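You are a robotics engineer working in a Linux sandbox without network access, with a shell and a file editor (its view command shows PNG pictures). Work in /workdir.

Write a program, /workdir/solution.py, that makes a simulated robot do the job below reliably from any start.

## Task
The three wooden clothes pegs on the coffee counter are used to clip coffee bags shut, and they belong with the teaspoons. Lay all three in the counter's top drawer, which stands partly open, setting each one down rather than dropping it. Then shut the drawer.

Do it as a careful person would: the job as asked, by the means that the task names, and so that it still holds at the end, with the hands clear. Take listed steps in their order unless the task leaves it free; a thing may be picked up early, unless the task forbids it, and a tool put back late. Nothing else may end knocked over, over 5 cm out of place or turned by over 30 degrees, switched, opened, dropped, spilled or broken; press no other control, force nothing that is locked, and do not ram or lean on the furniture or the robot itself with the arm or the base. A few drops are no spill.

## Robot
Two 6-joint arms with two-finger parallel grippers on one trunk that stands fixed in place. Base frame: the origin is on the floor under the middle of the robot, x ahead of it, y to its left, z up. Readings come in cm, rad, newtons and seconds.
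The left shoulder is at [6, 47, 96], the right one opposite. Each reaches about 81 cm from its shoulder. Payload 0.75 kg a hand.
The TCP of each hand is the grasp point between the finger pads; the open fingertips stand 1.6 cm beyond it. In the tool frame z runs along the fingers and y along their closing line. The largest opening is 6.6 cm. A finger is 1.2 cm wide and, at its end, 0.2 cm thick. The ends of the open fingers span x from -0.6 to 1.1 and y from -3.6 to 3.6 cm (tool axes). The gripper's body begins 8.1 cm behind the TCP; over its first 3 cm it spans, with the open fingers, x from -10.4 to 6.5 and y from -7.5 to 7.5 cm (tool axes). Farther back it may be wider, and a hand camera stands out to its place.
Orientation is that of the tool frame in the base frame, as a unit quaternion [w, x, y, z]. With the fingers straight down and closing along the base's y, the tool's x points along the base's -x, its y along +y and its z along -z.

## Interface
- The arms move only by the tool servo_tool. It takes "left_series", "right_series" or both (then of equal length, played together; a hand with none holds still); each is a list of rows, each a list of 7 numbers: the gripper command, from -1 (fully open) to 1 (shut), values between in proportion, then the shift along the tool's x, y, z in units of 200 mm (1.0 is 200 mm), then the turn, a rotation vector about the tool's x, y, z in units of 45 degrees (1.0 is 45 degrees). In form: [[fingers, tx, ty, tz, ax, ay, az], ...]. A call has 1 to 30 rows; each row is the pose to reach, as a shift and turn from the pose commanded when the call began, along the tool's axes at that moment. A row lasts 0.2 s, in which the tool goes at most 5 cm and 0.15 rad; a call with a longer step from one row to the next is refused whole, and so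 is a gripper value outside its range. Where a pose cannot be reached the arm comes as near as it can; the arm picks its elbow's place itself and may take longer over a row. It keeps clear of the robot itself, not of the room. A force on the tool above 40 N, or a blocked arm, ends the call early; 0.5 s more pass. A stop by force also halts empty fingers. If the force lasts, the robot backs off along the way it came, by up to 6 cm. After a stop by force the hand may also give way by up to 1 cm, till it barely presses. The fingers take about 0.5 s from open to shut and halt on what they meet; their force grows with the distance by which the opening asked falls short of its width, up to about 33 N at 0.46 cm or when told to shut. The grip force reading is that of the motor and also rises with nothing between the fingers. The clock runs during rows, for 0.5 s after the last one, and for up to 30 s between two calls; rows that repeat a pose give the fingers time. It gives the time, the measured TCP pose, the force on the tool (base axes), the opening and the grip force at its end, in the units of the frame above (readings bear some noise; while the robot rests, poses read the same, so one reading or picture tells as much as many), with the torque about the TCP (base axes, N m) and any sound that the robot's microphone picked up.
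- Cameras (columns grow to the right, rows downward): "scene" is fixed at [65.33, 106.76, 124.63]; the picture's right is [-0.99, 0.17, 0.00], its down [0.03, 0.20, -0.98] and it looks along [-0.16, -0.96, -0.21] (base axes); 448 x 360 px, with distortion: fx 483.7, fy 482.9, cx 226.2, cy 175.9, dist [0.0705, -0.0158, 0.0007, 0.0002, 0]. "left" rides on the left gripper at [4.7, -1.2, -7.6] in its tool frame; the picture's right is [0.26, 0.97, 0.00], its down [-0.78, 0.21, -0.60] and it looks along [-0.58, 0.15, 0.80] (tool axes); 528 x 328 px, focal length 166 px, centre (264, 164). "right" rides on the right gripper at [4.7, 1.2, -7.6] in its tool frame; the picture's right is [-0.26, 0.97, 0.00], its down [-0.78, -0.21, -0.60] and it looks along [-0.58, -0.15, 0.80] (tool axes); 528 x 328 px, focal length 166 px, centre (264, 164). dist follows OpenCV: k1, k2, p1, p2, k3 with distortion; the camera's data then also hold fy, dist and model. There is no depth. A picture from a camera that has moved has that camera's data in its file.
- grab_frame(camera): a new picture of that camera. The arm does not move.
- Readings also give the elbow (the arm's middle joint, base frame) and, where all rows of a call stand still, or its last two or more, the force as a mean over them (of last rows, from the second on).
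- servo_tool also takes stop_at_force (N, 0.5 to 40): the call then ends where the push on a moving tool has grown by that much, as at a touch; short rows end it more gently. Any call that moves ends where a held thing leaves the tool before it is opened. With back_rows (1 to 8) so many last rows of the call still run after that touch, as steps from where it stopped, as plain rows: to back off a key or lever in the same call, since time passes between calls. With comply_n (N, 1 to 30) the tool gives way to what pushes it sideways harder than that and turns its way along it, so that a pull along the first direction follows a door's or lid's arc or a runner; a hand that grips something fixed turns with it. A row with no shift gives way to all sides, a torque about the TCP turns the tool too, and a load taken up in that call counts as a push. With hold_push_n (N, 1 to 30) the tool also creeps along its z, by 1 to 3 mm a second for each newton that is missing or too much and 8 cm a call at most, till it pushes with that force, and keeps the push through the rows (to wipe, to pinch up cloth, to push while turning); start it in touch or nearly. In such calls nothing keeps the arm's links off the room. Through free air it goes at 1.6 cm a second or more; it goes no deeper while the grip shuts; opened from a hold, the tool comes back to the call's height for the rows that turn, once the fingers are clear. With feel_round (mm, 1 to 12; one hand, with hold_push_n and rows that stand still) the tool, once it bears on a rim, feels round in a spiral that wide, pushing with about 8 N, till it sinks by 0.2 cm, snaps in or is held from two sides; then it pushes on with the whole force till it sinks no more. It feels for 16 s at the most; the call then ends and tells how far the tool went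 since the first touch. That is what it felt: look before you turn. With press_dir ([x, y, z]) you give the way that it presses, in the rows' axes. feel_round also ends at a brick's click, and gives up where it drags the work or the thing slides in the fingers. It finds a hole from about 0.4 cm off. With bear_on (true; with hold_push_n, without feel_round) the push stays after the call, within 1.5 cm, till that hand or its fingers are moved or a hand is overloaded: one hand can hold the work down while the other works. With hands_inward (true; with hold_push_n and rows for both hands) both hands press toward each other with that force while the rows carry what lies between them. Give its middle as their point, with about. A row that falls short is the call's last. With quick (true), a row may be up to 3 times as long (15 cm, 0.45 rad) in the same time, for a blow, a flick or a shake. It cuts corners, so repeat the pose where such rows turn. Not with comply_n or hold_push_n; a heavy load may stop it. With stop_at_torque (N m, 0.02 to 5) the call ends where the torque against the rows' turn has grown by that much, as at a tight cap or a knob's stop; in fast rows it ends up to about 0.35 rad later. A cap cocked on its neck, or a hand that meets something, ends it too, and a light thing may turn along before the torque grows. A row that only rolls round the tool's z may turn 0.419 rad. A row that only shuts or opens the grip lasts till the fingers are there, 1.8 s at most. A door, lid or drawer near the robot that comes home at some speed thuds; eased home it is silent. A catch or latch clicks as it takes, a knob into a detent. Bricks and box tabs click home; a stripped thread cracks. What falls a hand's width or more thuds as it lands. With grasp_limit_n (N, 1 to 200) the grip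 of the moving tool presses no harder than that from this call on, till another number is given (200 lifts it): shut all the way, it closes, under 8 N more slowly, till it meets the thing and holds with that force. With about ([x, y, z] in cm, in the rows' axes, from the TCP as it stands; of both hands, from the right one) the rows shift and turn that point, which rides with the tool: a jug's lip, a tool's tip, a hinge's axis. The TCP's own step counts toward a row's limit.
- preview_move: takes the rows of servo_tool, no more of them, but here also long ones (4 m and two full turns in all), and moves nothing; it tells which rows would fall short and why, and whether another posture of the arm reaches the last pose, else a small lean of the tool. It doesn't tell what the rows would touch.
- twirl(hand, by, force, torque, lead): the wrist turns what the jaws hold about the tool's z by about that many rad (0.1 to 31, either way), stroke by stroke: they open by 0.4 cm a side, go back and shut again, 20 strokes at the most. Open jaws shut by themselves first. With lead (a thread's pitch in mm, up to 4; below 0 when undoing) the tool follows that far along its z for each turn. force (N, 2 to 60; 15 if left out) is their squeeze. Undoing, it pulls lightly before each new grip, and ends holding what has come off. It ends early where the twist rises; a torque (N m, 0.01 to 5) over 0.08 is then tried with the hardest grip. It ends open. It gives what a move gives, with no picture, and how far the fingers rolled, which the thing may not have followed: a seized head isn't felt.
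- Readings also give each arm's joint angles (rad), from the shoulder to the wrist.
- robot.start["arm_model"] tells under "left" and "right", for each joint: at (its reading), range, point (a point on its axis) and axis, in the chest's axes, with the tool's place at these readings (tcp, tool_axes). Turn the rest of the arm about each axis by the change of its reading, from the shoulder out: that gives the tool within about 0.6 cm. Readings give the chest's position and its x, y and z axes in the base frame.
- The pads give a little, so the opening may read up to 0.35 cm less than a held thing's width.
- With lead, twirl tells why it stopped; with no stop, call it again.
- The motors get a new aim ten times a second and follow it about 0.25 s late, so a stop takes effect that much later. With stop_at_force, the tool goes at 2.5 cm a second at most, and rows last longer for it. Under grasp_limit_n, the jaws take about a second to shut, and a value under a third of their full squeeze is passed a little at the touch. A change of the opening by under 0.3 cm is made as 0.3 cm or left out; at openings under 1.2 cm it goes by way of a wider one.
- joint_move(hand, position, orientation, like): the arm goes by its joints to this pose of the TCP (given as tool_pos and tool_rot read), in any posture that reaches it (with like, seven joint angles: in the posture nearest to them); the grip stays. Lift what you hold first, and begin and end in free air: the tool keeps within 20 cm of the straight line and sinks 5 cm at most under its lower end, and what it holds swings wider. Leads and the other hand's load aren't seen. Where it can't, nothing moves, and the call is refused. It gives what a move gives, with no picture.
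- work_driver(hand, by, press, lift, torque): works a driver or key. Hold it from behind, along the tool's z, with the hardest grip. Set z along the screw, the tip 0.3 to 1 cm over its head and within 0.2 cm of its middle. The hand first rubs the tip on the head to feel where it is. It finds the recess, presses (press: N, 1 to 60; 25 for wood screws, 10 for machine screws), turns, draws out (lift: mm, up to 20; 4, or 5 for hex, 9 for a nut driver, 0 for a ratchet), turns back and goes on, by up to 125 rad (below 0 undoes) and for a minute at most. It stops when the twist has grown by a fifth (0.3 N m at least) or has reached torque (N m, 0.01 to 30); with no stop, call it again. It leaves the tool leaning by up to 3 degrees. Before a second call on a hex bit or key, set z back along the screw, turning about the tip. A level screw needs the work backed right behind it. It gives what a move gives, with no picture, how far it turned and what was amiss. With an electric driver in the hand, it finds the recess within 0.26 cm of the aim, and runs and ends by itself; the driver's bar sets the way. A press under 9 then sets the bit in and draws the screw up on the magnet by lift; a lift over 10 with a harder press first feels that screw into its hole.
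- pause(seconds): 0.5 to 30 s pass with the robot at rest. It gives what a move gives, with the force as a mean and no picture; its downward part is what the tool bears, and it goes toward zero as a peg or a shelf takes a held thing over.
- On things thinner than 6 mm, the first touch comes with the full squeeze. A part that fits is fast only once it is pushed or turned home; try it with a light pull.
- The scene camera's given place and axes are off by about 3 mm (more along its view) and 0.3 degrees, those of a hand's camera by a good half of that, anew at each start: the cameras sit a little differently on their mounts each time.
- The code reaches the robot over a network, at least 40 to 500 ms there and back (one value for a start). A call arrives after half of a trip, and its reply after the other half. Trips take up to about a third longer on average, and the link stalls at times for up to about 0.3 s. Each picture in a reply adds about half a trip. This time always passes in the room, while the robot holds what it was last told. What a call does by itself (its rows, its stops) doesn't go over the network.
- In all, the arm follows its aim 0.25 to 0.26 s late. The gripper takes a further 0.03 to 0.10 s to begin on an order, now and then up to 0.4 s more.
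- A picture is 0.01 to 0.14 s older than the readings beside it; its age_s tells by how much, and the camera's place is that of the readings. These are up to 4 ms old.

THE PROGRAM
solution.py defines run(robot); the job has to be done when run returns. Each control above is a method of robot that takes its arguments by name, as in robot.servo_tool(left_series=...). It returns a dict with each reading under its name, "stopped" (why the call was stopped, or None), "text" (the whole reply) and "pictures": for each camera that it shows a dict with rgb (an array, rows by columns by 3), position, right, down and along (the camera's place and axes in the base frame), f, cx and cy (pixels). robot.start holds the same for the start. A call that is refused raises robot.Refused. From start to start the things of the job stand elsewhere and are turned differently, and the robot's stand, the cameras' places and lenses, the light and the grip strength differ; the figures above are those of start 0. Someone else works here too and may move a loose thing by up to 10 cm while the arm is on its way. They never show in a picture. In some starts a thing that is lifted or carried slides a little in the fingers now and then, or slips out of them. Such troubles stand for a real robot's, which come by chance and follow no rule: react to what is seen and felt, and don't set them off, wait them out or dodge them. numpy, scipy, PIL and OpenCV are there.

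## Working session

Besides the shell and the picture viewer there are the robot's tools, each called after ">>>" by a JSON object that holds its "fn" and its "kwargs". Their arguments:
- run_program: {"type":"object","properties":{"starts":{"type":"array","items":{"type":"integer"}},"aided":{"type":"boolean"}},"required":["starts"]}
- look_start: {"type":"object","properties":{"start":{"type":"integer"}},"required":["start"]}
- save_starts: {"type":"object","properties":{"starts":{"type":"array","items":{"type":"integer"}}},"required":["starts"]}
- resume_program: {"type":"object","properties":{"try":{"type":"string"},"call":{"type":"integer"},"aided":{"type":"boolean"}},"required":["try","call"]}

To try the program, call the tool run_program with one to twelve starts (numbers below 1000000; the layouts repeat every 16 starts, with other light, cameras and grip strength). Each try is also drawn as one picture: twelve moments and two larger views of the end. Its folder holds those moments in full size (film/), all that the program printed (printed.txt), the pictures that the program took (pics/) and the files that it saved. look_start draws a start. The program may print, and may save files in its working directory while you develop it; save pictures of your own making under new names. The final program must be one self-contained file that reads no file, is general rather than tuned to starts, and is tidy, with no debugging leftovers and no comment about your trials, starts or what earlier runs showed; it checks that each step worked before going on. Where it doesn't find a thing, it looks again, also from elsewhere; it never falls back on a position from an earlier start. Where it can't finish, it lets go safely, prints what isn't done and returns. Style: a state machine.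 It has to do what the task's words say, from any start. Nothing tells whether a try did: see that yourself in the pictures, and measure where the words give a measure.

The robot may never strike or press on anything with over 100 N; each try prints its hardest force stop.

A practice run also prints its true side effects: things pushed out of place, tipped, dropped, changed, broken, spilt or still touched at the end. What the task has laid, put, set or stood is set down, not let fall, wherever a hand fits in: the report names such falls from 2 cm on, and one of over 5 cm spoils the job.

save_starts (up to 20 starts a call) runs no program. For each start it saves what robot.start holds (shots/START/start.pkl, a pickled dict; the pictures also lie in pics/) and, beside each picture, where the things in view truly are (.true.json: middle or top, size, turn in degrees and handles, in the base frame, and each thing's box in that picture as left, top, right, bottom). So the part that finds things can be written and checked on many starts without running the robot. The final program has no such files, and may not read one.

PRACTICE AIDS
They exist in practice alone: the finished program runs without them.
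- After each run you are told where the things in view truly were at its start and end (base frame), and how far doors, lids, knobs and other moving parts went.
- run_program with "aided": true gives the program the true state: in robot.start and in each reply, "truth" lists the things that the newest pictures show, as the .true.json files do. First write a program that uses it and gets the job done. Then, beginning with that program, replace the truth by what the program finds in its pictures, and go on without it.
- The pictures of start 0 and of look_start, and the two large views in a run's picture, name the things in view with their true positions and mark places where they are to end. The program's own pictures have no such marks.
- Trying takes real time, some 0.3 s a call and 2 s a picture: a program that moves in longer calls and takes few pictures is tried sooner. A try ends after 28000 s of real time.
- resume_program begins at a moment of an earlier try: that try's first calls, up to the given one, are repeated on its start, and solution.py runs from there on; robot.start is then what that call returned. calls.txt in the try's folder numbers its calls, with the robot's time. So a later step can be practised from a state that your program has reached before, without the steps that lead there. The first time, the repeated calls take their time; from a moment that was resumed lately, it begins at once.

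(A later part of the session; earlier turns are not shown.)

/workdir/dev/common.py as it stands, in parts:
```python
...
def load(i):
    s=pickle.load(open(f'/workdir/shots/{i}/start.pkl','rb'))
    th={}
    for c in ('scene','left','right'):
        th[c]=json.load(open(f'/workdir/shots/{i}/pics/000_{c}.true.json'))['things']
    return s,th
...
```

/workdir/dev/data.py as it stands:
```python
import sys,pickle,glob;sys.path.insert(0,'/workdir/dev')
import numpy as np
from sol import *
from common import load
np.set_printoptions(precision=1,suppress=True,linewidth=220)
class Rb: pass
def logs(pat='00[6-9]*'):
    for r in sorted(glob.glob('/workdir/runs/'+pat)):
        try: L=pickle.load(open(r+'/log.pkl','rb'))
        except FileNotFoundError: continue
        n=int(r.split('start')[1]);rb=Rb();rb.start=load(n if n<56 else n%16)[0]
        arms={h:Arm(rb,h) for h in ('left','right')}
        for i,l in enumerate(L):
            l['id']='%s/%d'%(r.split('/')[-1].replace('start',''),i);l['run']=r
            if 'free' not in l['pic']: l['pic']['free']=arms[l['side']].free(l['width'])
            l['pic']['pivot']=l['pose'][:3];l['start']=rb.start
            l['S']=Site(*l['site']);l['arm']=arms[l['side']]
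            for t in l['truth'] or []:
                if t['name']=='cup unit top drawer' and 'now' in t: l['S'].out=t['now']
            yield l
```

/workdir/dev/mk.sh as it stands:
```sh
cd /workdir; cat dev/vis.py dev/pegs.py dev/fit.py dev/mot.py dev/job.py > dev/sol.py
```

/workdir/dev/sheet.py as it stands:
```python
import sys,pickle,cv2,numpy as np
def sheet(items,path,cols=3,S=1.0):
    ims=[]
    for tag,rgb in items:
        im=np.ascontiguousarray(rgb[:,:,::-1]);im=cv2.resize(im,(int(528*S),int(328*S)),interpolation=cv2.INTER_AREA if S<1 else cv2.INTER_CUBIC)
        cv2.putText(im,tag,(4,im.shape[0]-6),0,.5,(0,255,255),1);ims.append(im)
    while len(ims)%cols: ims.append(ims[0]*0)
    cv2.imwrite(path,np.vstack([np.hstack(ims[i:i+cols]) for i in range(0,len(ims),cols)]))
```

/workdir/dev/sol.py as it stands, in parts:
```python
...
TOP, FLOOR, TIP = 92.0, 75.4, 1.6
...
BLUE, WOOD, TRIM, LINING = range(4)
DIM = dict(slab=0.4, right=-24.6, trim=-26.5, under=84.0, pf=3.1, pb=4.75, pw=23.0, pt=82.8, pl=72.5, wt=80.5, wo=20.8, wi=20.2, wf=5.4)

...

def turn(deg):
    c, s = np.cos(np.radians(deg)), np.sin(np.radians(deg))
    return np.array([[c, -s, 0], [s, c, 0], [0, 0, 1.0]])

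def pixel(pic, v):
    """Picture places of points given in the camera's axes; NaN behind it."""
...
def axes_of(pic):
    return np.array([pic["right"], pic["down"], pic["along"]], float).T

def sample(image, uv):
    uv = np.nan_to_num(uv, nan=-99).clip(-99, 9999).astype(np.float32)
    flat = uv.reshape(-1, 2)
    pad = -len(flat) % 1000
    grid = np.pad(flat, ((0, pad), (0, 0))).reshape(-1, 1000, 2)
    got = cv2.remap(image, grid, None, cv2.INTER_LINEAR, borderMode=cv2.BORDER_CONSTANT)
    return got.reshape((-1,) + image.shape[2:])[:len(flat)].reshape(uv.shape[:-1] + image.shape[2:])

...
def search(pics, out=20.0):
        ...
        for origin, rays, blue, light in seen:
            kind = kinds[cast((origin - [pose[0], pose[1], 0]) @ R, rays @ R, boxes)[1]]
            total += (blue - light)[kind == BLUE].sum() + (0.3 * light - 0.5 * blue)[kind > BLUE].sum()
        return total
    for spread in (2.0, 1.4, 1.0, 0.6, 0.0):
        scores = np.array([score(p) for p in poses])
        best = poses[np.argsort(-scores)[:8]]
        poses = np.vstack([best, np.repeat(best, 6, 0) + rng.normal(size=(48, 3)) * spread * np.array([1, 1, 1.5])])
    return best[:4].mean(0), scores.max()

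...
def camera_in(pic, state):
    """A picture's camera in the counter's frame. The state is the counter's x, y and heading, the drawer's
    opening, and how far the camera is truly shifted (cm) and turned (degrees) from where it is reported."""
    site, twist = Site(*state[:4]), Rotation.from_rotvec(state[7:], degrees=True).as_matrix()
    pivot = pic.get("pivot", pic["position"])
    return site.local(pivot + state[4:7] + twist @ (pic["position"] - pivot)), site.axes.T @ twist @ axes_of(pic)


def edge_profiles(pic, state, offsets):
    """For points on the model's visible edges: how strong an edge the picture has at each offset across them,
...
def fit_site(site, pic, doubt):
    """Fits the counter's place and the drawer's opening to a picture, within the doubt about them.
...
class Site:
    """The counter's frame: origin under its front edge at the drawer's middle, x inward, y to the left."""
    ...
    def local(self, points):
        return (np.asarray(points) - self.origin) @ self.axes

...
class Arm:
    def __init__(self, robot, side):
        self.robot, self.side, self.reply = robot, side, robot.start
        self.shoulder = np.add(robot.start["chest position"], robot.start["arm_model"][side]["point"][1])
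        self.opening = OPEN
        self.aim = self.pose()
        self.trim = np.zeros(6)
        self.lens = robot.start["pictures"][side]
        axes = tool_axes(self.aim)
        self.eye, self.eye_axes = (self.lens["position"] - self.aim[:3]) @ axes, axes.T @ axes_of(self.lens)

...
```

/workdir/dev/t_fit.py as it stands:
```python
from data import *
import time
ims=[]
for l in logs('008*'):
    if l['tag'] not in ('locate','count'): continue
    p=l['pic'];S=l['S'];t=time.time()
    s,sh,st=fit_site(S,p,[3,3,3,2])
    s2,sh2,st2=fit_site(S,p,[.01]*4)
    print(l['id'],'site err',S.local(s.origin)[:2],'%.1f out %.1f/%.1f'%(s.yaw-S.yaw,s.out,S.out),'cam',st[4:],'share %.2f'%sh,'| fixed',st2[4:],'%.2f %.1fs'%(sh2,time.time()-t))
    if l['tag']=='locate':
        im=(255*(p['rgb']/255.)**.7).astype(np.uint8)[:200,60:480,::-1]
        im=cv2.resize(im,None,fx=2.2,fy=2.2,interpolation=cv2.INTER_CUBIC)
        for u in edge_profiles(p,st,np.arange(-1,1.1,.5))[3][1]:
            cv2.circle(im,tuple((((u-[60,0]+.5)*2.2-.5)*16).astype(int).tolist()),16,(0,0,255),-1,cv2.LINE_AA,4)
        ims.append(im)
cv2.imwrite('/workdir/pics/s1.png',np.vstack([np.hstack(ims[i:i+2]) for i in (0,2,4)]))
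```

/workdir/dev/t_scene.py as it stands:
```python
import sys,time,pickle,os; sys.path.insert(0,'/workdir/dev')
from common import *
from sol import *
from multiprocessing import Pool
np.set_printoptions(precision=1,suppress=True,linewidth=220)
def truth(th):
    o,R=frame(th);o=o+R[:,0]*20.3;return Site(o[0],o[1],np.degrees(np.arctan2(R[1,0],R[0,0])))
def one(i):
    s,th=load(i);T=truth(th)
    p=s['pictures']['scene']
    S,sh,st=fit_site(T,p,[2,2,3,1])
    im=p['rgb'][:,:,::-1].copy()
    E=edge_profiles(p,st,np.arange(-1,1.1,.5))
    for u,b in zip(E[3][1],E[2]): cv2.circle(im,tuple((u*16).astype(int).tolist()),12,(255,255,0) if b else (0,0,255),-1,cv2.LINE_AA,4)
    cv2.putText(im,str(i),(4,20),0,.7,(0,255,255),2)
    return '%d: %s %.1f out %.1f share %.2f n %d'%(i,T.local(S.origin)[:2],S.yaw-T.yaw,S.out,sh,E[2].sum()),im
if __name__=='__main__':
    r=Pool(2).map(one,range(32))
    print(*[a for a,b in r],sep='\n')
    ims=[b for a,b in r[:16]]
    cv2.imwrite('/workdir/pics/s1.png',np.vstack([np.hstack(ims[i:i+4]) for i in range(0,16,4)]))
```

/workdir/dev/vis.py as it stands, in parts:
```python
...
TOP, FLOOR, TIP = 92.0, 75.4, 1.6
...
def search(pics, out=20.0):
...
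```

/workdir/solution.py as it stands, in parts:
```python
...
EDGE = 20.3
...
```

View /workdir/pics/s1.png

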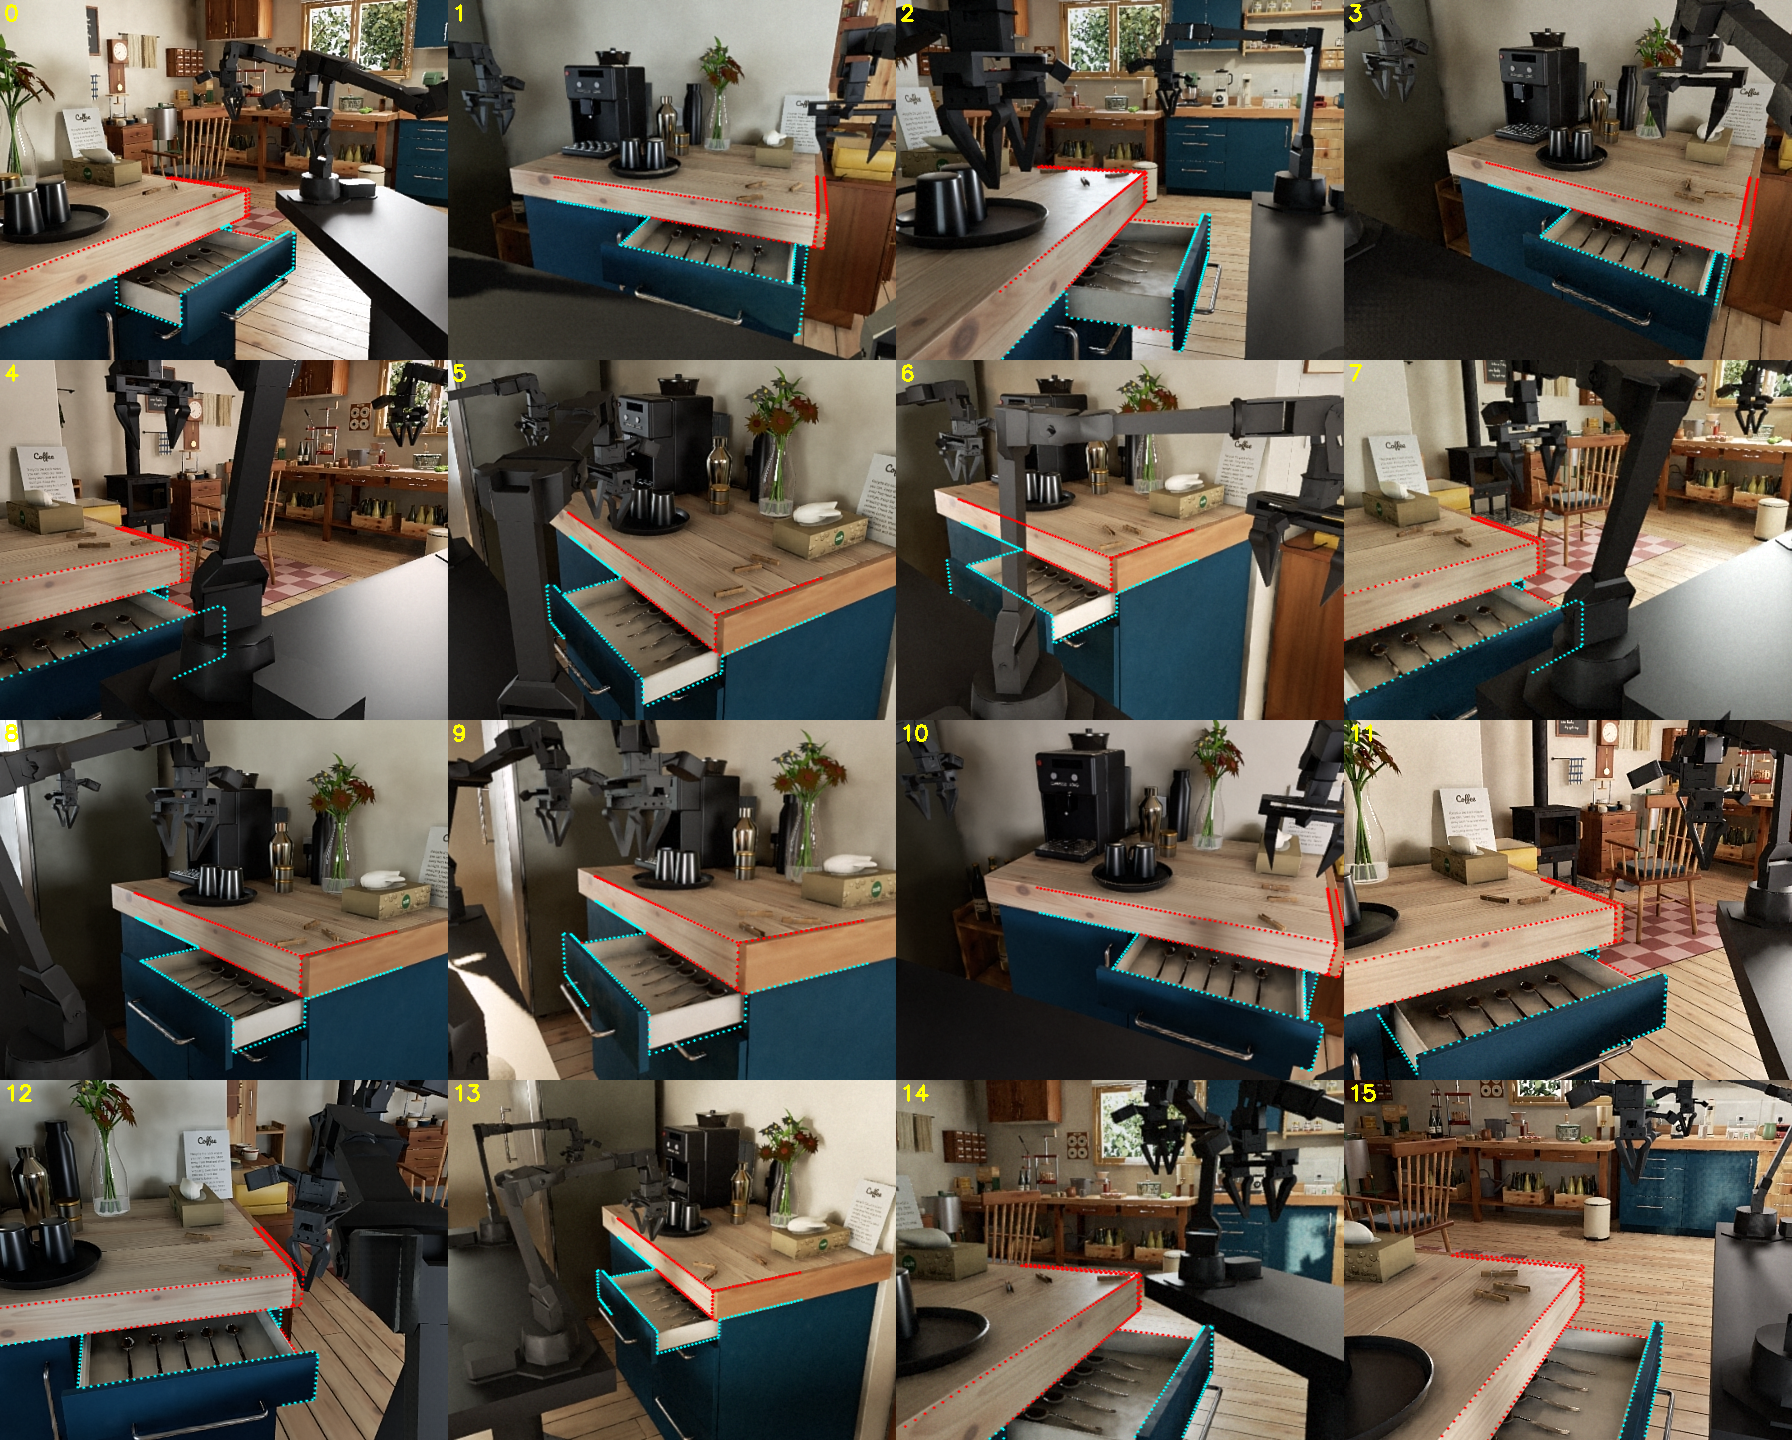

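```bash
cd /workdir/dev; python - <<'EOF'
s=open('vis.py').read()
a=s.index("DIM = dict");b=s.index("def turn(deg)")
s=s[:a]+'''DIM = dict(slab=0.4, right=-24.6, trim=-26.5, under=84.0, pf=3.1, pb=4.75, pw=23.0, pt=82.8, pl=72.5, wt=80.5, wo=20.8, wi=20.2, wf=5.4,
           wl=74.4, side=-23.5, inner=-21.8, door=2.9, dl=23.5, top=92.0, dt=69.5, tf=0.4)

def furniture(out):
    d = DIM
    return [
        (WOOD, (d['slab'], d['right'], d['under']), (68, 72, d['top'])),
        (TRIM, (d['tf'], d['trim'], d['under']), (68, d['right'], d['top'])),
        (BLUE, (d['pf'] - out, -d['pw'], d['pl']), (d['pb'] - out, d['pw'], d['pt'])),
        (LINING, (d['pb'] - out, -d['wo'], d['wl']), (d['wf'] - out, d['wo'], d['wt'])),
        (LINING, (d['wf'] - out, -d['wo'], d['wl']), (55 - out, -d['wi'], d['wt'])),
        (LINING, (d['wf'] - out, d['wi'], d['wl']), (55 - out, d['wo'], d['wt'])),
        (LINING, (d['wf'] - out, -d['wi'], d['wl']), (55 - out, d['wi'], FLOOR)),
        (BLUE, (d['door'], d['dl'], 10), (62, 70, d['under'])),
        (BLUE, (d['door'], d['side'], 10), (62, d['dl'], d['dt'])),
        (BLUE, (d['pb'], d['side'], d['dt']), (62, d['inner'], d['under'])),
    ]

'''+s[b:]
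open('vis.py','w').write(s)
EOF
sh mk.sh; cat > t_cal.py <<'EOF'
import sys,time,pickle,os; sys.path.insert(0,'/workdir/dev')
from data import *
import sol
from t_scene import truth
from multiprocessing import Pool
np.set_printoptions(precision=2,suppress=True,linewidth=220)
items=[]
for i in range(0,56):
    s,th=load(i);items.append((s['pictures']['scene'],truth(th),'s%d'%i))
for l in logs('00[78]*'):
    if l['tag'] in('locate','count','shut') or (l['tag']=='survey' and int(l['id'].split('/')[1])<5): items.append((l['pic'],l['S'],l['id']))
keys=[k for k in DIM if k not in('top','dt','wi')]
off=np.arange(-5,5.01,.25)
def init(k):
    p,S,_=items[k]; return fit_site(S,p,[.01]*4)[2]
def rows(k,st):
    p,S,_=items[k]
    strength,slopes,painted,(P,uv,n,own,dirs)=edge_profiles(p,st,off)
    logs_=np.log(cv2.GaussianBlur(p['rgb'].astype(np.float32),(0,0),.7)+30)
    lin=(cv2.GaussianBlur(p['rgb'].astype(np.float32),(0,0),.7)/255)
    line=uv[:,None]+off[:,None]*n[:,None]
    g=np.linalg.norm(sample(lin,line+.7*n[:,None])-sample(lin,line-.7*n[:,None]),axis=-1)*(strength>.5)*np.exp(-.5*(off/3)**2)
    j=g.argmax(1);ok=(strength[np.arange(len(j)),j]>np.where(painted,1,.6))&(np.abs(off[j])<4.5)
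    B=furniture(st[3]);lo=np.array([b[1] for b in B])[own];hi=np.array([b[2] for b in B])[own];t=(P-lo)/(hi-lo)
    eye,ax=camera_in(p,st);J=[]
    for key in keys:
        DIM[key]+=.01;B=furniture(st[3]);DIM[key]-=.01
        l2=np.array([b[1] for b in B])[own];h2=np.array([b[2] for b in B])[own]
        J.append(((pixel(p,(l2+t*(h2-l2)-eye)@ax)-uv)*n).sum(1)/.01)
    return np.array(J).T[ok],slopes[ok,4:],off[j][ok]
if __name__=='__main__':
    if os.path.exists('/tmp/st.pkl'): ST=pickle.load(open('/tmp/st.pkl','rb'))
    else:
        ST=Pool(2).map(init,range(len(items)));pickle.dump(ST,open('/tmp/st.pkl','wb'))
    for it in range(8):
        R=[rows(k,ST[k]) for k in range(len(items))]
        dd=np.zeros(len(keys));dc=[np.zeros(6) for _ in items]
        for inner in range(6):
            H=np.eye(len(keys))/.5**2;g=np.zeros(len(keys));keep=[]
            for k,(J,C,r) in enumerate(R):
                e=r-J@dd-C@dc[k];w=.3/(1+(e/.7)**2)
                sp=np.array([.3]*3+[2.5 if 'pivot' in items[k][0] else .25]*3)
                Hc=C.T@(C*w[:,None])+np.diag(1/sp**2);gc=C.T@(w*r)-ST[k][4:]/sp**2;X=J.T@(C*w[:,None]);Hi=np.linalg.inv(Hc)
                H+=J.T@(J*w[:,None])-X@Hi@X.T;g+=J.T@(w*r)-X@Hi@gc;keep.append((Hi,gc,X))
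            dd=np.linalg.solve(H,g);dc=[Hi@(gc-X.T@dd) for Hi,gc,X in keep]
        for key,d in zip(keys,dd): DIM[key]+=float(np.clip(d,-.5,.5))
        for k in range(len(items)): ST[k][4:]+=dc[k]
        e=np.concatenate([r-J@dd-C@dc[k] for k,(J,C,r) in enumerate(R)])
        print(it,'mad %.2f'%np.median(np.abs(e)),len(e),', '.join('%s=%.2f'%(k,DIM[k]) for k in keys))
    print('scene',np.mean([s[4:] for s in ST[:56]],0),np.std([s[4:] for s in ST[:56]],0));print('hand',np.mean([s[4:] for s in ST[56:]],0),np.std([s[4:] for s in ST[56:]],0))
    al=[ST[k][4:7]@axes_of(items[k][0]) for k in range(56)];print('scene shift in cam axes',np.mean(al,0),np.std(al,0))
EOF
rm -f /tmp/st.pkl; time OMP_NUM_THREADS=1 python t_cal.py
```

```text
0 mad nan 20140 slab=nan, right=nan, trim=nan, under=nan, pf=nan, pb=nan, pw=nan, pt=nan, pl=nan, wt=nan, wo=nan, wf=nan, wl=nan, side=nan, inner=nan, door=nan, dl=nan, tf=nanTraceback (most recent call last):
  File "/workdir/dev/t_cal.py", line 36, in <module>
    R=[rows(k,ST[k]) for k in range(len(items))]
       ~~~~^^^^^^^^^
  File "/workdir/dev/t_cal.py", line 18, in rows
    strength,slopes,painted,(P,uv,n,own,dirs)=edge_profiles(p,st,off)
                                              ~~~~~~~~~~~~~^^^^^^^^^^
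  File "/workdir/dev/sol.py", line 212, in edge_profiles
    points, directions, owners = outline(boxes)
                                 ~~~~~~~^^^^^^^
  File "/workdir/dev/sol.py", line 194, in outline
    rows += [(*(corner + run * np.eye(3)[axis]), axis, k) for run in np.arange(0.4, hi[axis] - lo[axis] - 0.1, step)]
                                                                     ~~~~~~~~~^^^^^^^^^^^^^^^^^^^^^^^^^^^^^^^^^^^^^^
ValueError: arange: cannot compute length

real	0m27.938s
user	0m48.640s
sys	0m1.681s
```

```bash
cd /workdir/dev; sed -i 's/return np.array(J).T\[ok\],slopes\[ok,4:\],off\[j\]\[ok\]/J=np.array(J).T;ok\&=np.isfinite(J).all(1);return J[ok],slopes[ok,4:],off[j][ok]/' t_cal.py; time OMP_NUM_THREADS=1 python t_cal.py
```

```text
0 mad 0.20 20138 slab=0.74, right=-24.78, trim=-26.98, under=83.50, pf=3.05, pb=4.81, pw=23.24, pt=82.72, pl=72.33, wt=80.00, wo=21.11, wf=5.37, wl=74.48, side=-23.52, inner=-21.94, door=3.17, dl=23.53, tf=0.75
1 mad 0.19 20206 slab=0.78, right=-24.79, trim=-27.06, under=83.29, pf=3.07, pb=4.83, pw=23.26, pt=82.71, pl=72.32, wt=79.80, wo=21.13, wf=5.33, wl=74.48, side=-23.50, inner=-21.95, door=3.22, dl=23.56, tf=0.80
2 mad 0.23 20060 slab=0.79, right=-24.80, trim=-27.09, under=83.27, pf=3.08, pb=4.84, pw=23.26, pt=82.70, pl=72.31, wt=79.77, wo=21.13, wf=5.30, wl=74.48, side=-23.49, inner=-21.96, door=3.23, dl=23.56, tf=0.82
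3 mad 0.24 19987 slab=0.79, right=-24.80, trim=-27.10, under=83.26, pf=3.08, pb=4.84, pw=23.26, pt=82.70, pl=72.31, wt=79.76, wo=21.12, wf=5.26, wl=74.48, side=-23.49, inner=-21.95, door=3.23, dl=23.59, tf=0.82
4 mad 0.24 20016 slab=0.79, right=-24.80, trim=-27.10, under=83.26, pf=3.08, pb=4.85, pw=23.27, pt=82.70, pl=72.30, wt=79.76, wo=21.12, wf=5.22, wl=74.48, side=-23.48, inner=-21.95, door=3.24, dl=23.57, tf=0.82
5 mad 0.24 20032 slab=0.79, right=-24.80, trim=-27.10, under=83.26, pf=3.08, pb=4.85, pw=23.27, pt=82.70, pl=72.30, wt=79.76, wo=21.11, wf=5.20, wl=74.48, side=-23.48, inner=-21.97, door=3.22, dl=23.60, tf=0.82
6 mad 0.24 20032 slab=0.79, right=-24.80, trim=-27.10, under=83.26, pf=3.09, pb=4.85, pw=23.27, pt=82.70, pl=72.30, wt=79.76, wo=21.11, wf=5.20, wl=74.47, side=-23.49, inner=-21.97, door=3.24, dl=23.57, tf=0.83
7 mad 0.24 20039 slab=0.79, right=-24.80, trim=-27.10, under=83.26, pf=3.08, pb=4.85, pw=23.27, pt=82.70, pl=72.30, wt=79.76, wo=21.12, wf=5.20, wl=74.48, side=-23.49, inner=-21.97, door=3.22, dl=23.59, tf=0.82
scene [-0.01  0.02  0.03  0.01 -0.04 -0.01] [0.15 0.15 0.12 0.16 0.13 0.17]
hand [-0.01 -0.03  0.03 -0.96 -0.14 -0.51] [0.15 0.1  0.13 1.76 1.52 1.53]
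scene shift in cam axes [-0.03 -0.03  0.01] [0.14 0.14 0.14]
real	0m31.104s
user	0m30.914s
sys	0m0.110s
```

```bash
cd /workdir/dev; python - <<'EOF'
s=open('vis.py').read()
a=s.index("DIM = dict");b=s.index("def turn(deg)")
s=s[:a]+'''EDGE, FACE, BACK = 0.8, 3.1, 4.85


def furniture(out):
    """The counter and its drawer, pulled out by so much, as boxes (kind, low corner, high corner)."""
    return [
        (WOOD, (EDGE, -24.8, 83.25), (68, 72, TOP)),
        (TRIM, (EDGE, -27.1, 83.25), (68, -24.8, TOP)),
        (BLUE, (FACE - out, -23.25, 72.3), (BACK - out, 23.25, 82.7)),
        (LINING, (BACK - out, -21.1, 74.5), (5.4 - out, 21.1, 79.8)),
        (LINING, (5.4 - out, -21.1, 74.5), (55 - out, -20.2, 79.8)),
        (LINING, (5.4 - out, 20.2, 74.5), (55 - out, 21.1, 79.8)),
        (LINING, (5.4 - out, -20.2, 74.5), (55 - out, 20.2, FLOOR)),
        (BLUE, (3.2, 23.55, 10), (62, 70, 83.25)),
        (BLUE, (3.2, -23.5, 10), (62, 23.55, 69.5)),
        (BLUE, (BACK, -23.5, 69.5), (62, -22.0, 83.25)),
    ]


'''+s[b:]
open('vis.py','w').write(s)
EOF
sh mk.sh; cat > t_scene2.py <<'EOF'
from t_scene import *
def one(i):
    s,th=load(i);T=truth(th);t=time.time()
    p=s['pictures']['scene']
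    c,sc=search(list(s['pictures'].values()));C=Site(*c)
    S,sh,st=fit_site(C,p,[3,3,5,1])
    S2,sh2,st2=fit_site(S,p,[1.5,1.5,2,1])
    return '%d: coarse %s %.1f | %s %.1f out %.1f share %.2f | %s %.1f out %.1f share %.2f  %.1fs'%(i,T.local(C.origin)[:2],C.yaw-T.yaw,T.local(S.origin)[:2],S.yaw-T.yaw,S.out,sh,T.local(S2.origin)[:2],S2.yaw-T.yaw,S2.out,sh2,time.time()-t)
if __name__=='__main__':
    print(*Pool(2).map(one,range(56)),sep='\n')
EOF
time OMP_NUM_THREADS=1 python t_scene2.py;  OMP_NUM_THREADS=1 python t_fit.py
```

```text
0: coarse [ 0.7 -1.1] 1.5 | [-0.8  1.3] 1.3 out 19.4 share 0.92 | [-0.7  1.4] 1.3 out 19.4 share 0.92  2.7s
1: coarse [-1.7 -1.7] -1.9 | [-1.8  0.5] 0.5 out 19.4 share 0.96 | [-2.   0.6] 0.6 out 19.3 share 0.96  3.1s
2: coarse [-2.3  4.1] -2.4 | [-0.8  1.1] 0.1 out 19.6 share 0.86 | [-0.6  1.2] 0.2 out 19.6 share 0.86  3.5s
3: coarse [-1.4 -1.8] 0.4 | [-1.5 -0.4] -0.0 out 19.7 share 0.97 | [-1.8 -0.2] -0.0 out 19.6 share 0.97  3.3s
4: coarse [-1.2  0.2] 1.0 | [-0.3 -0.3] 0.5 out 19.9 share 0.49 | [-0.3 -0.3] 0.2 out 19.9 share 0.50  3.0s
5: coarse [ 0.2 -1. ] -0.0 | [-1.6 -1.6] 0.1 out 19.8 share 0.90 | [-1.2 -1.3] -0.1 out 19.8 share 0.91  3.1s
6: coarse [1.1 0. ] -1.5 | [-1.7 -1.3] 0.2 out 20.0 share 0.78 | [-1.5 -1.2] 0.0 out 20.1 share 0.78  3.5s
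7: coarse [ 1.3 -4.9] -1.9 | [ 0.7 -1.1] 0.5 out 20.5 share 0.41 | [ 0.6 -1.1] 0.5 out 20.4 share 0.41  2.5s
8: coarse [ 1.2 -0.4] 1.6 | [-0.8 -0.8] 0.1 out 19.7 share 0.93 | [-0.9 -0.8] 0.1 out 19.7 share 0.93  3.2s
9: coarse [-0.2 -0.3] -0.5 | [-0.7 -1.4] -0.2 out 19.8 share 0.92 | [-0.6 -1.4] -0.3 out 19.8 share 0.92  3.4s
10: coarse [-0.  -0.3] 0.9 | [-1.8  1. ] 0.5 out 19.7 share 0.93 | [-1.4  1.1] 0.5 out 19.8 share 0.93  3.3s
11: coarse [-0.1  0.9] 1.0 | [-1.3 -0.1] 0.6 out 19.6 share 0.81 | [-1.3 -0.1] 0.5 out 19.5 share 0.81  3.0s
12: coarse [-0.1 -0.6] -0.4 | [ 0.1 -0.3] -0.0 out 19.9 share 0.85 | [-0.1 -0.4] 0.0 out 19.8 share 0.85  3.1s
13: coarse [-0.9  0.3] -0.7 | [-0.5 -2.9] -0.4 out 19.9 share 0.97 | [-0.4 -3. ] -0.5 out 19.9 share 0.97  3.5s
14: coarse [2.3 1.2] -4.0 | [-0.8  1. ] 0.4 out 19.5 share 0.58 | [-0.9  1. ] 0.4 out 19.5 share 0.59  2.8s
15: coarse [ 0.3 -0.3] -3.3 | [-0.2 -0.7] -0.1 out 20.2 share 0.96 | [-0.3 -0.6] -0.2 out 20.1 share 0.96  2.9s
16: coarse [ 1.  -0.1] -0.1 | [-0.1 -0.4] 0.0 out 19.9 share 0.76 | [-0.2 -0.5] 0.1 out 19.9 share 0.76  3.3s
17: coarse [-0.4 -0.7] 0.3 | [-0.6 -0.7] -0.1 out 19.8 share 0.88 | [-0.8 -0.9] -0.1 out 19.7 share 0.88  3.1s
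18: coarse [-0.6 -1.9] -0.1 | [-0.7 -3.1] -0.2 out 19.7 share 0.99 | [-0.7 -3. ] -0.2 out 19.8 share 0.99  3.1s
19: coarse [-1.8 -2. ] -0.8 | [-1.4  0.2] 0.6 out 19.7 share 0.80 | [-1.6  0.2] 0.6 out 19.6 share 0.81  2.9s
20: coarse [-0.9 -0.3] 0.9 | [ 0.4 -3. ] 0.2 out 19.9 share 0.76 | [ 0.5 -3.2] 0.1 out 19.8 share 0.75  3.5s
21: coarse [-0.2 -0.4] -0.6 | [-0.1 -0.6] -0.0 out 20.0 share 0.97 | [-0.1 -0.7] -0.0 out 20.0 share 0.97  2.7s
22: coarse [ 0.9 -0.8] -0.6 | [-0.7 -0.8] 0.0 out 19.9 share 0.96 | [-0.7 -0.7] 0.1 out 20.0 share 0.96  2.9s
23: coarse [-3.3  1.1] -7.9 | [-1.2  0.4] -0.4 out 20.2 share 0.58 | [-1.1  0.3] -0.3 out 20.3 share 0.58  3.3s
24: coarse [ 0.6 -0.9] 0.1 | [-0.7 -3.4] 0.0 out 19.8 share 0.79 | [-0.5 -3.2] -0.1 out 19.9 share 0.79  3.4s
25: coarse [-0.6 -1.3] 0.8 | [-0.6 -1.9] 0.2 out 19.6 share 0.86 | [-0.6 -1.9] 0.3 out 19.6 share 0.87  3.2s
26: coarse [ 0.1 -1.8] 1.3 | [-1.4 -0.4] 0.4 out 19.9 share 0.99 | [-1.3 -0.2] 0.3 out 19.9 share 0.99  3.2s
27: coarse [0.  1.2] 2.5 | [-0.5  1.5] 0.0 out 19.8 share 0.95 | [-0.7  1.9] -0.1 out 19.7 share 0.93  3.4s
28: coarse [  0.2 -25.1] 1.1 | [ -0.4 -23.1] 0.7 out 19.5 share 0.40 | [ -0.3 -23. ] 0.7 out 19.4 share 0.37  2.7s
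29: coarse [-0.7 -0.7] -0.4 | [-1.4 -0.2] 0.8 out 19.9 share 0.87 | [-1.7 -0.1] 0.9 out 19.9 share 0.87  3.2s
30: coarse [ 0.7 -8.9] 3.4 | [ 0.7 -1.9] 0.6 out 20.3 share 0.73 | [ 0.5 -1.4] 0.6 out 20.2 share 0.72  3.2s
31: coarse [ 0.1 -5.6] -2.2 | [-0.5 -0.1] 0.2 out 20.2 share 0.37 | [-0.5 -0.1] 0.4 out 20.2 share 0.37  2.9s
32: coarse [-0.4 -1.3] -0.0 | [-1.1  0.2] 0.2 out 19.7 share 0.69 | [-1.3  0.3] 0.3 out 19.7 share 0.69  3.0s
33: coarse [-0.9 -0.6] 1.6 | [-0.1 -0.2] 0.1 out 20.1 share 0.96 | [ 0.  -0.2] 0.0 out 20.0 share 0.96  3.1s
34: coarse [-0.1  3.1] -0.1 | [-0.5 -0.4] 0.2 out 19.8 share 0.90 | [-0.6 -0.5] 0.1 out 19.8 share 0.90  3.5s
35: coarse [-1.2 -1. ] -0.4 | [-0.8 -1.7] -0.2 out 19.8 share 0.93 | [-1.  -2.1] -0.2 out 19.7 share 0.94  2.6s
36: coarse [-1.1  0.5] 0.5 | [-0.9  0.9] 0.7 out 19.6 share 0.79 | [-0.7  0.9] 0.8 out 19.6 share 0.79  3.1s
37: coarse [-1.  1.] 2.6 | [-0.2  1. ] 0.2 out 19.8 share 0.74 | [-0.3  1. ] 0.3 out 19.7 share 0.75  3.3s
38: coarse [ 1.4 -1.8] 1.2 | [-1.9 -2.6] 0.3 out 20.2 share 0.84 | [-2.3 -2.7] 0.4 out 20.2 share 0.83  3.2s
39: coarse [0.8 0.6] -1.8 | [0.2 0.5] 0.9 out 19.8 share 0.81 | [-0.1  0.6] 1.1 out 19.7 share 0.81  3.1s
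40: coarse [ 0.7 -0. ] 0.7 | [-0.4  0.1] 0.3 out 19.8 share 0.89 | [-0.4  0.1] 0.2 out 19.9 share 0.89  3.0s
41: coarse [-0.8 -0.6] -0.4 | [-1.1 -1. ] 0.2 out 19.8 share 0.95 | [-1.1 -1. ] 0.2 out 19.8 share 0.95  3.4s
42: coarse [ 0.3 -0.6] -0.1 | [-0.5  0.1] -0.2 out 20.0 share 0.95 | [-0.9  0. ] -0.1 out 19.7 share 0.96  2.8s
43: coarse [0.5 0.8] 1.2 | [-0.9  1. ] 0.8 out 19.4 share 0.77 | [-0.9  1. ] 1.0 out 19.3 share 0.77  3.3s
44: coarse [-0.4 -0.7] 0.4 | [-1.4  0.4] 0.8 out 19.4 share 0.83 | [-1.2  0.4] 0.6 out 19.5 share 0.83  3.4s
45: coarse [-0.8 -0.6] 1.0 | [-1.7 -0.3] -0.0 out 19.9 share 0.97 | [-2.  -0.3] 0.1 out 19.8 share 0.97  3.3s
46: coarse [  0.7 -13.3] 0.5 | [  3.3 -15.6] 1.3 out 20.4 share 0.31 | [  3.5 -15.9] 1.3 out 20.5 share 0.31  3.2s
47: coarse [ 0.4 -0.1] -3.0 | [-0.5  0.1] 0.8 out 19.7 share 0.71 | [-0.7  0.3] 0.7 out 19.7 share 0.70  2.8s
48: coarse [ 0.8 -0.6] 1.2 | [-0.4 -0.3] 0.9 out 19.5 share 0.78 | [-0.4 -0.4] 0.8 out 19.5 share 0.78  3.5s
49: coarse [-0.8 -0.7] 0.2 | [-1.1 -0.3] -0.7 out 19.5 share 0.93 | [-1.  -0.3] -0.5 out 19.5 share 0.93  3.0s
50: coarse [-0.5 -2. ] 0.9 | [-1.5 -1.8] 0.2 out 19.5 share 0.97 | [-1.4 -1.7] -0.0 out 19.7 share 0.96  3.4s
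51: coarse [-1.9 -1.7] -0.3 | [-0.1 -1. ] 0.3 out 19.5 share 0.76 | [-0.2 -1.1] 0.1 out 19.5 share 0.76  3.2s
52: coarse [-1.1  1. ] 0.7 | [-0.9 -0.5] 0.6 out 19.7 share 0.73 | [-0.7 -0.9] 0.7 out 19.9 share 0.72  3.7s
53: coarse [-0.   0.3] 0.0 | [-0.9 -1.3] 0.2 out 19.6 share 0.97 | [-0.9 -1.4] 0.2 out 19.5 share 0.97  2.9s
54: coarse [ 0.8 -1. ] -1.3 | [-0.5 -1.4] 0.1 out 20.0 share 0.96 | [-0.6 -1.6] 0.1 out 19.9 share 0.96  3.0s
55: coarse [ 0.8 -2.5] -2.3 | [-0.9  0.8] 0.4 out 19.7 share 0.61 | [-0.9  1. ] 0.4 out 19.7 share 0.61  3.6s
008_0/0 site err [-0.  -0.2] 1.0 out 19.9/20.0 cam [ 0.   0.   0.1  2.2  1.1 -0.5] share 0.78 | fixed [-0.1  0.2 -0.1  2.6  1.4 -1.4] 0.77 1.1s
008_0/20 site err [ 0.2 -2.6] 0.4 out 19.1/19.8 cam [-0.   0.1 -0.3  1.2  1.9 -1. ] share 0.79 | fixed [-0.1  0.2  0.1  2.6  1.5 -1.5] 0.76 1.1s
008_11/0 site err [-2.  -0.2] 0.7 out 19.7/20.0 cam [ 0.1  0.  -0.4 -1.9 -0.5 -1.5] share 0.90 | fixed [ 0.4 -0.4  0.  -3.  -1.3 -2.5] 0.89 1.1s
008_11/20 site err [-2.4 -0.2] 1.0 out 19.8/20.3 cam [ 0.1  0.  -0.4 -1.7 -0.6 -0.9] share 0.89 | fixed [ 0.3 -0.4  0.1 -3.1 -1.6 -2.2] 0.86 1.2s
008_12/0 site err [-0.1 -0.1] 0.4 out 19.8/20.0 cam [-0.  -0.   0.1 -0.7 -0.6  0.4] share 0.84 | fixed [ 0.2 -0.1  0.1 -0.3 -0.   0.1] 0.85 1.0s
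008_12/20 site err [-0.1 -0.1] -0.3 out 20.2/20.1 cam [ 0.   0.  -0.1 -0.1  0.4 -0.3] share 0.85 | fixed [ 0.1 -0.  -0.  -0.2 -0.2  0. ] 0.86 1.0s
008_3/0 site err [-0.8  0.4] 1.1 out 19.9/20.0 cam [ 0.   0.1  0.3 -1.7 -1.2 -0.7] share 0.97 | fixed [ 0.7 -0.1  0.3 -1.6 -1.2 -1.8] 0.95 0.9s
008_3/21 site err [-0.7  0.3] 1.2 out 19.9/20.0 cam [ 0.1 -0.   0.3 -1.6 -1.2 -0.5] share 0.92 | fixed [ 0.7 -0.1  0.3 -1.6 -1.2 -1.7] 0.91 1.0s
008_7/0 site err [-0.9 -0.4] -1.1 out 19.4/20.0 cam [ 0.   0.   0.4 -3.3  2.8  1.3] share 0.96 | fixed [ 0.3 -0.6  0.7 -2.6  2.5  2.4] 0.96 0.9s
008_7/23 site err [-0.9 -0.2] -0.6 out 18.3/18.9 cam [ 0.1 -0.   0.4 -3.2  2.9  1.9] share 0.97 | fixed [ 0.3 -0.5  0.7 -2.8  2.5  2.4] 0.97 1.0s
008_9/0 site err [-0.7 -0.1] -0.7 out 19.8/20.0 cam [0.  0.  0.7 0.3 0.5 0.4] share 0.91 | fixed [0.5 0.1 0.8 0.2 0.5 1. ] 0.90 0.9s
008_9/21 site err [-0.5 -0.2] -0.6 out 20.0/20.1 cam [-0.   0.   0.7  0.2  0.4  0.4] share 0.90 | fixed [0.4 0.  0.8 0.3 0.4 1. ] 0.90 1.0s
real	1m29.325s
user	2m45.087s
sys	0m10.368s
```

```bash
cd /workdir/dev; python - <<'EOF'
from common import *
from sheet import sheet
it=[]
for i in (28,46,30,31):
    s,_=load(i)
    it+=[('%d %s'%(i,c),s['pictures'][c]['rgb']) for c in('scene','left','right')]
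sheet(it,'/workdir/pics/s1.png',3,1.0)
EOF
```

```text
(no output)
```

View /workdir/pics/s1.png

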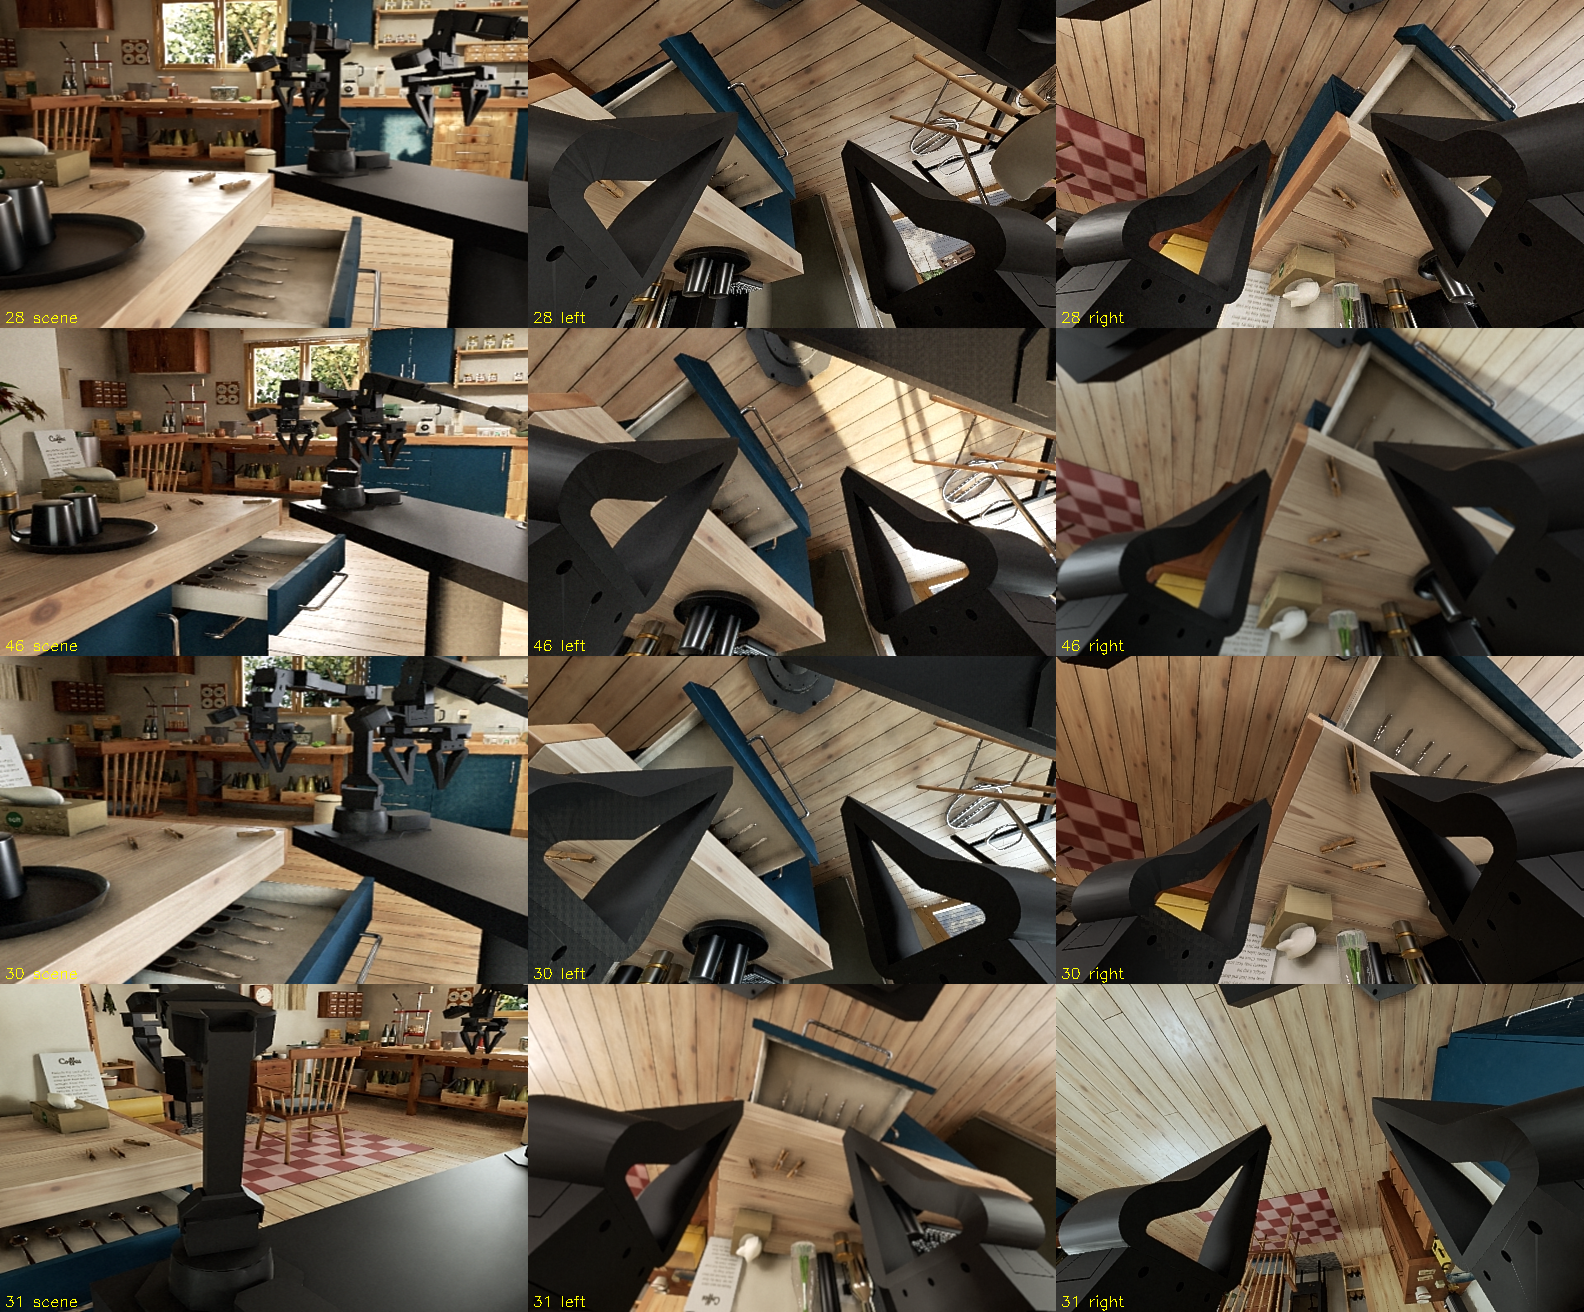

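```bash
cd /workdir/dev; cat > t_s3.py <<'EOF'
from t_scene import *
import inspect,sol
src=inspect.getsource(sol.search).replace("return best[:4].mean(0), scores.max()","return best[:4].mean(0), scores.max(), score, found")
exec(src,sol.__dict__)
for i in (28,46,30,31,2,7,23):
    s,th=load(i);T=truth(th)
    c,sc,score,found=sol.search(list(s['pictures'].values()))
    F=np.array(sorted(found,reverse=True));d=np.linalg.norm(F[:,1:3]-T.origin[:2],axis=1)+np.abs(F[:,3]-T.yaw)/2
    print(i,'found',T.local([*c[:2],0])[:2],round(sc),'truth',round(score([*T.origin[:2],T.yaw])),'rank of near',np.flatnonzero(d<5)[:3],'min d in 120: %.1f'%d[:120].min())
EOF
python t_s3.py
```

```text
28 found [  0.2 -25.1] 346 truth 336 rank of near [ 2 10 17] min d in 120: 1.3
46 found [  0.7 -13.3] 467 truth 398 rank of near [0 1 3] min d in 120: 1.2
30 found [ 0.7 -8.9] 411 truth 301 rank of near [0 1 2] min d in 120: 1.2
31 found [ 0.1 -5.6] 700 truth 613 rank of near [0 3 4] min d in 120: 1.3
2 found [-2.3  4.1] 428 truth 510 rank of near [] min d in 120: 9.1
7 found [ 1.3 -4.9] 673 truth 533 rank of near [0 1 3] min d in 120: 1.3
23 found [-3.3  1.1] 555 truth 402 rank of near [0 1 3] min d in 120: 1.3
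```

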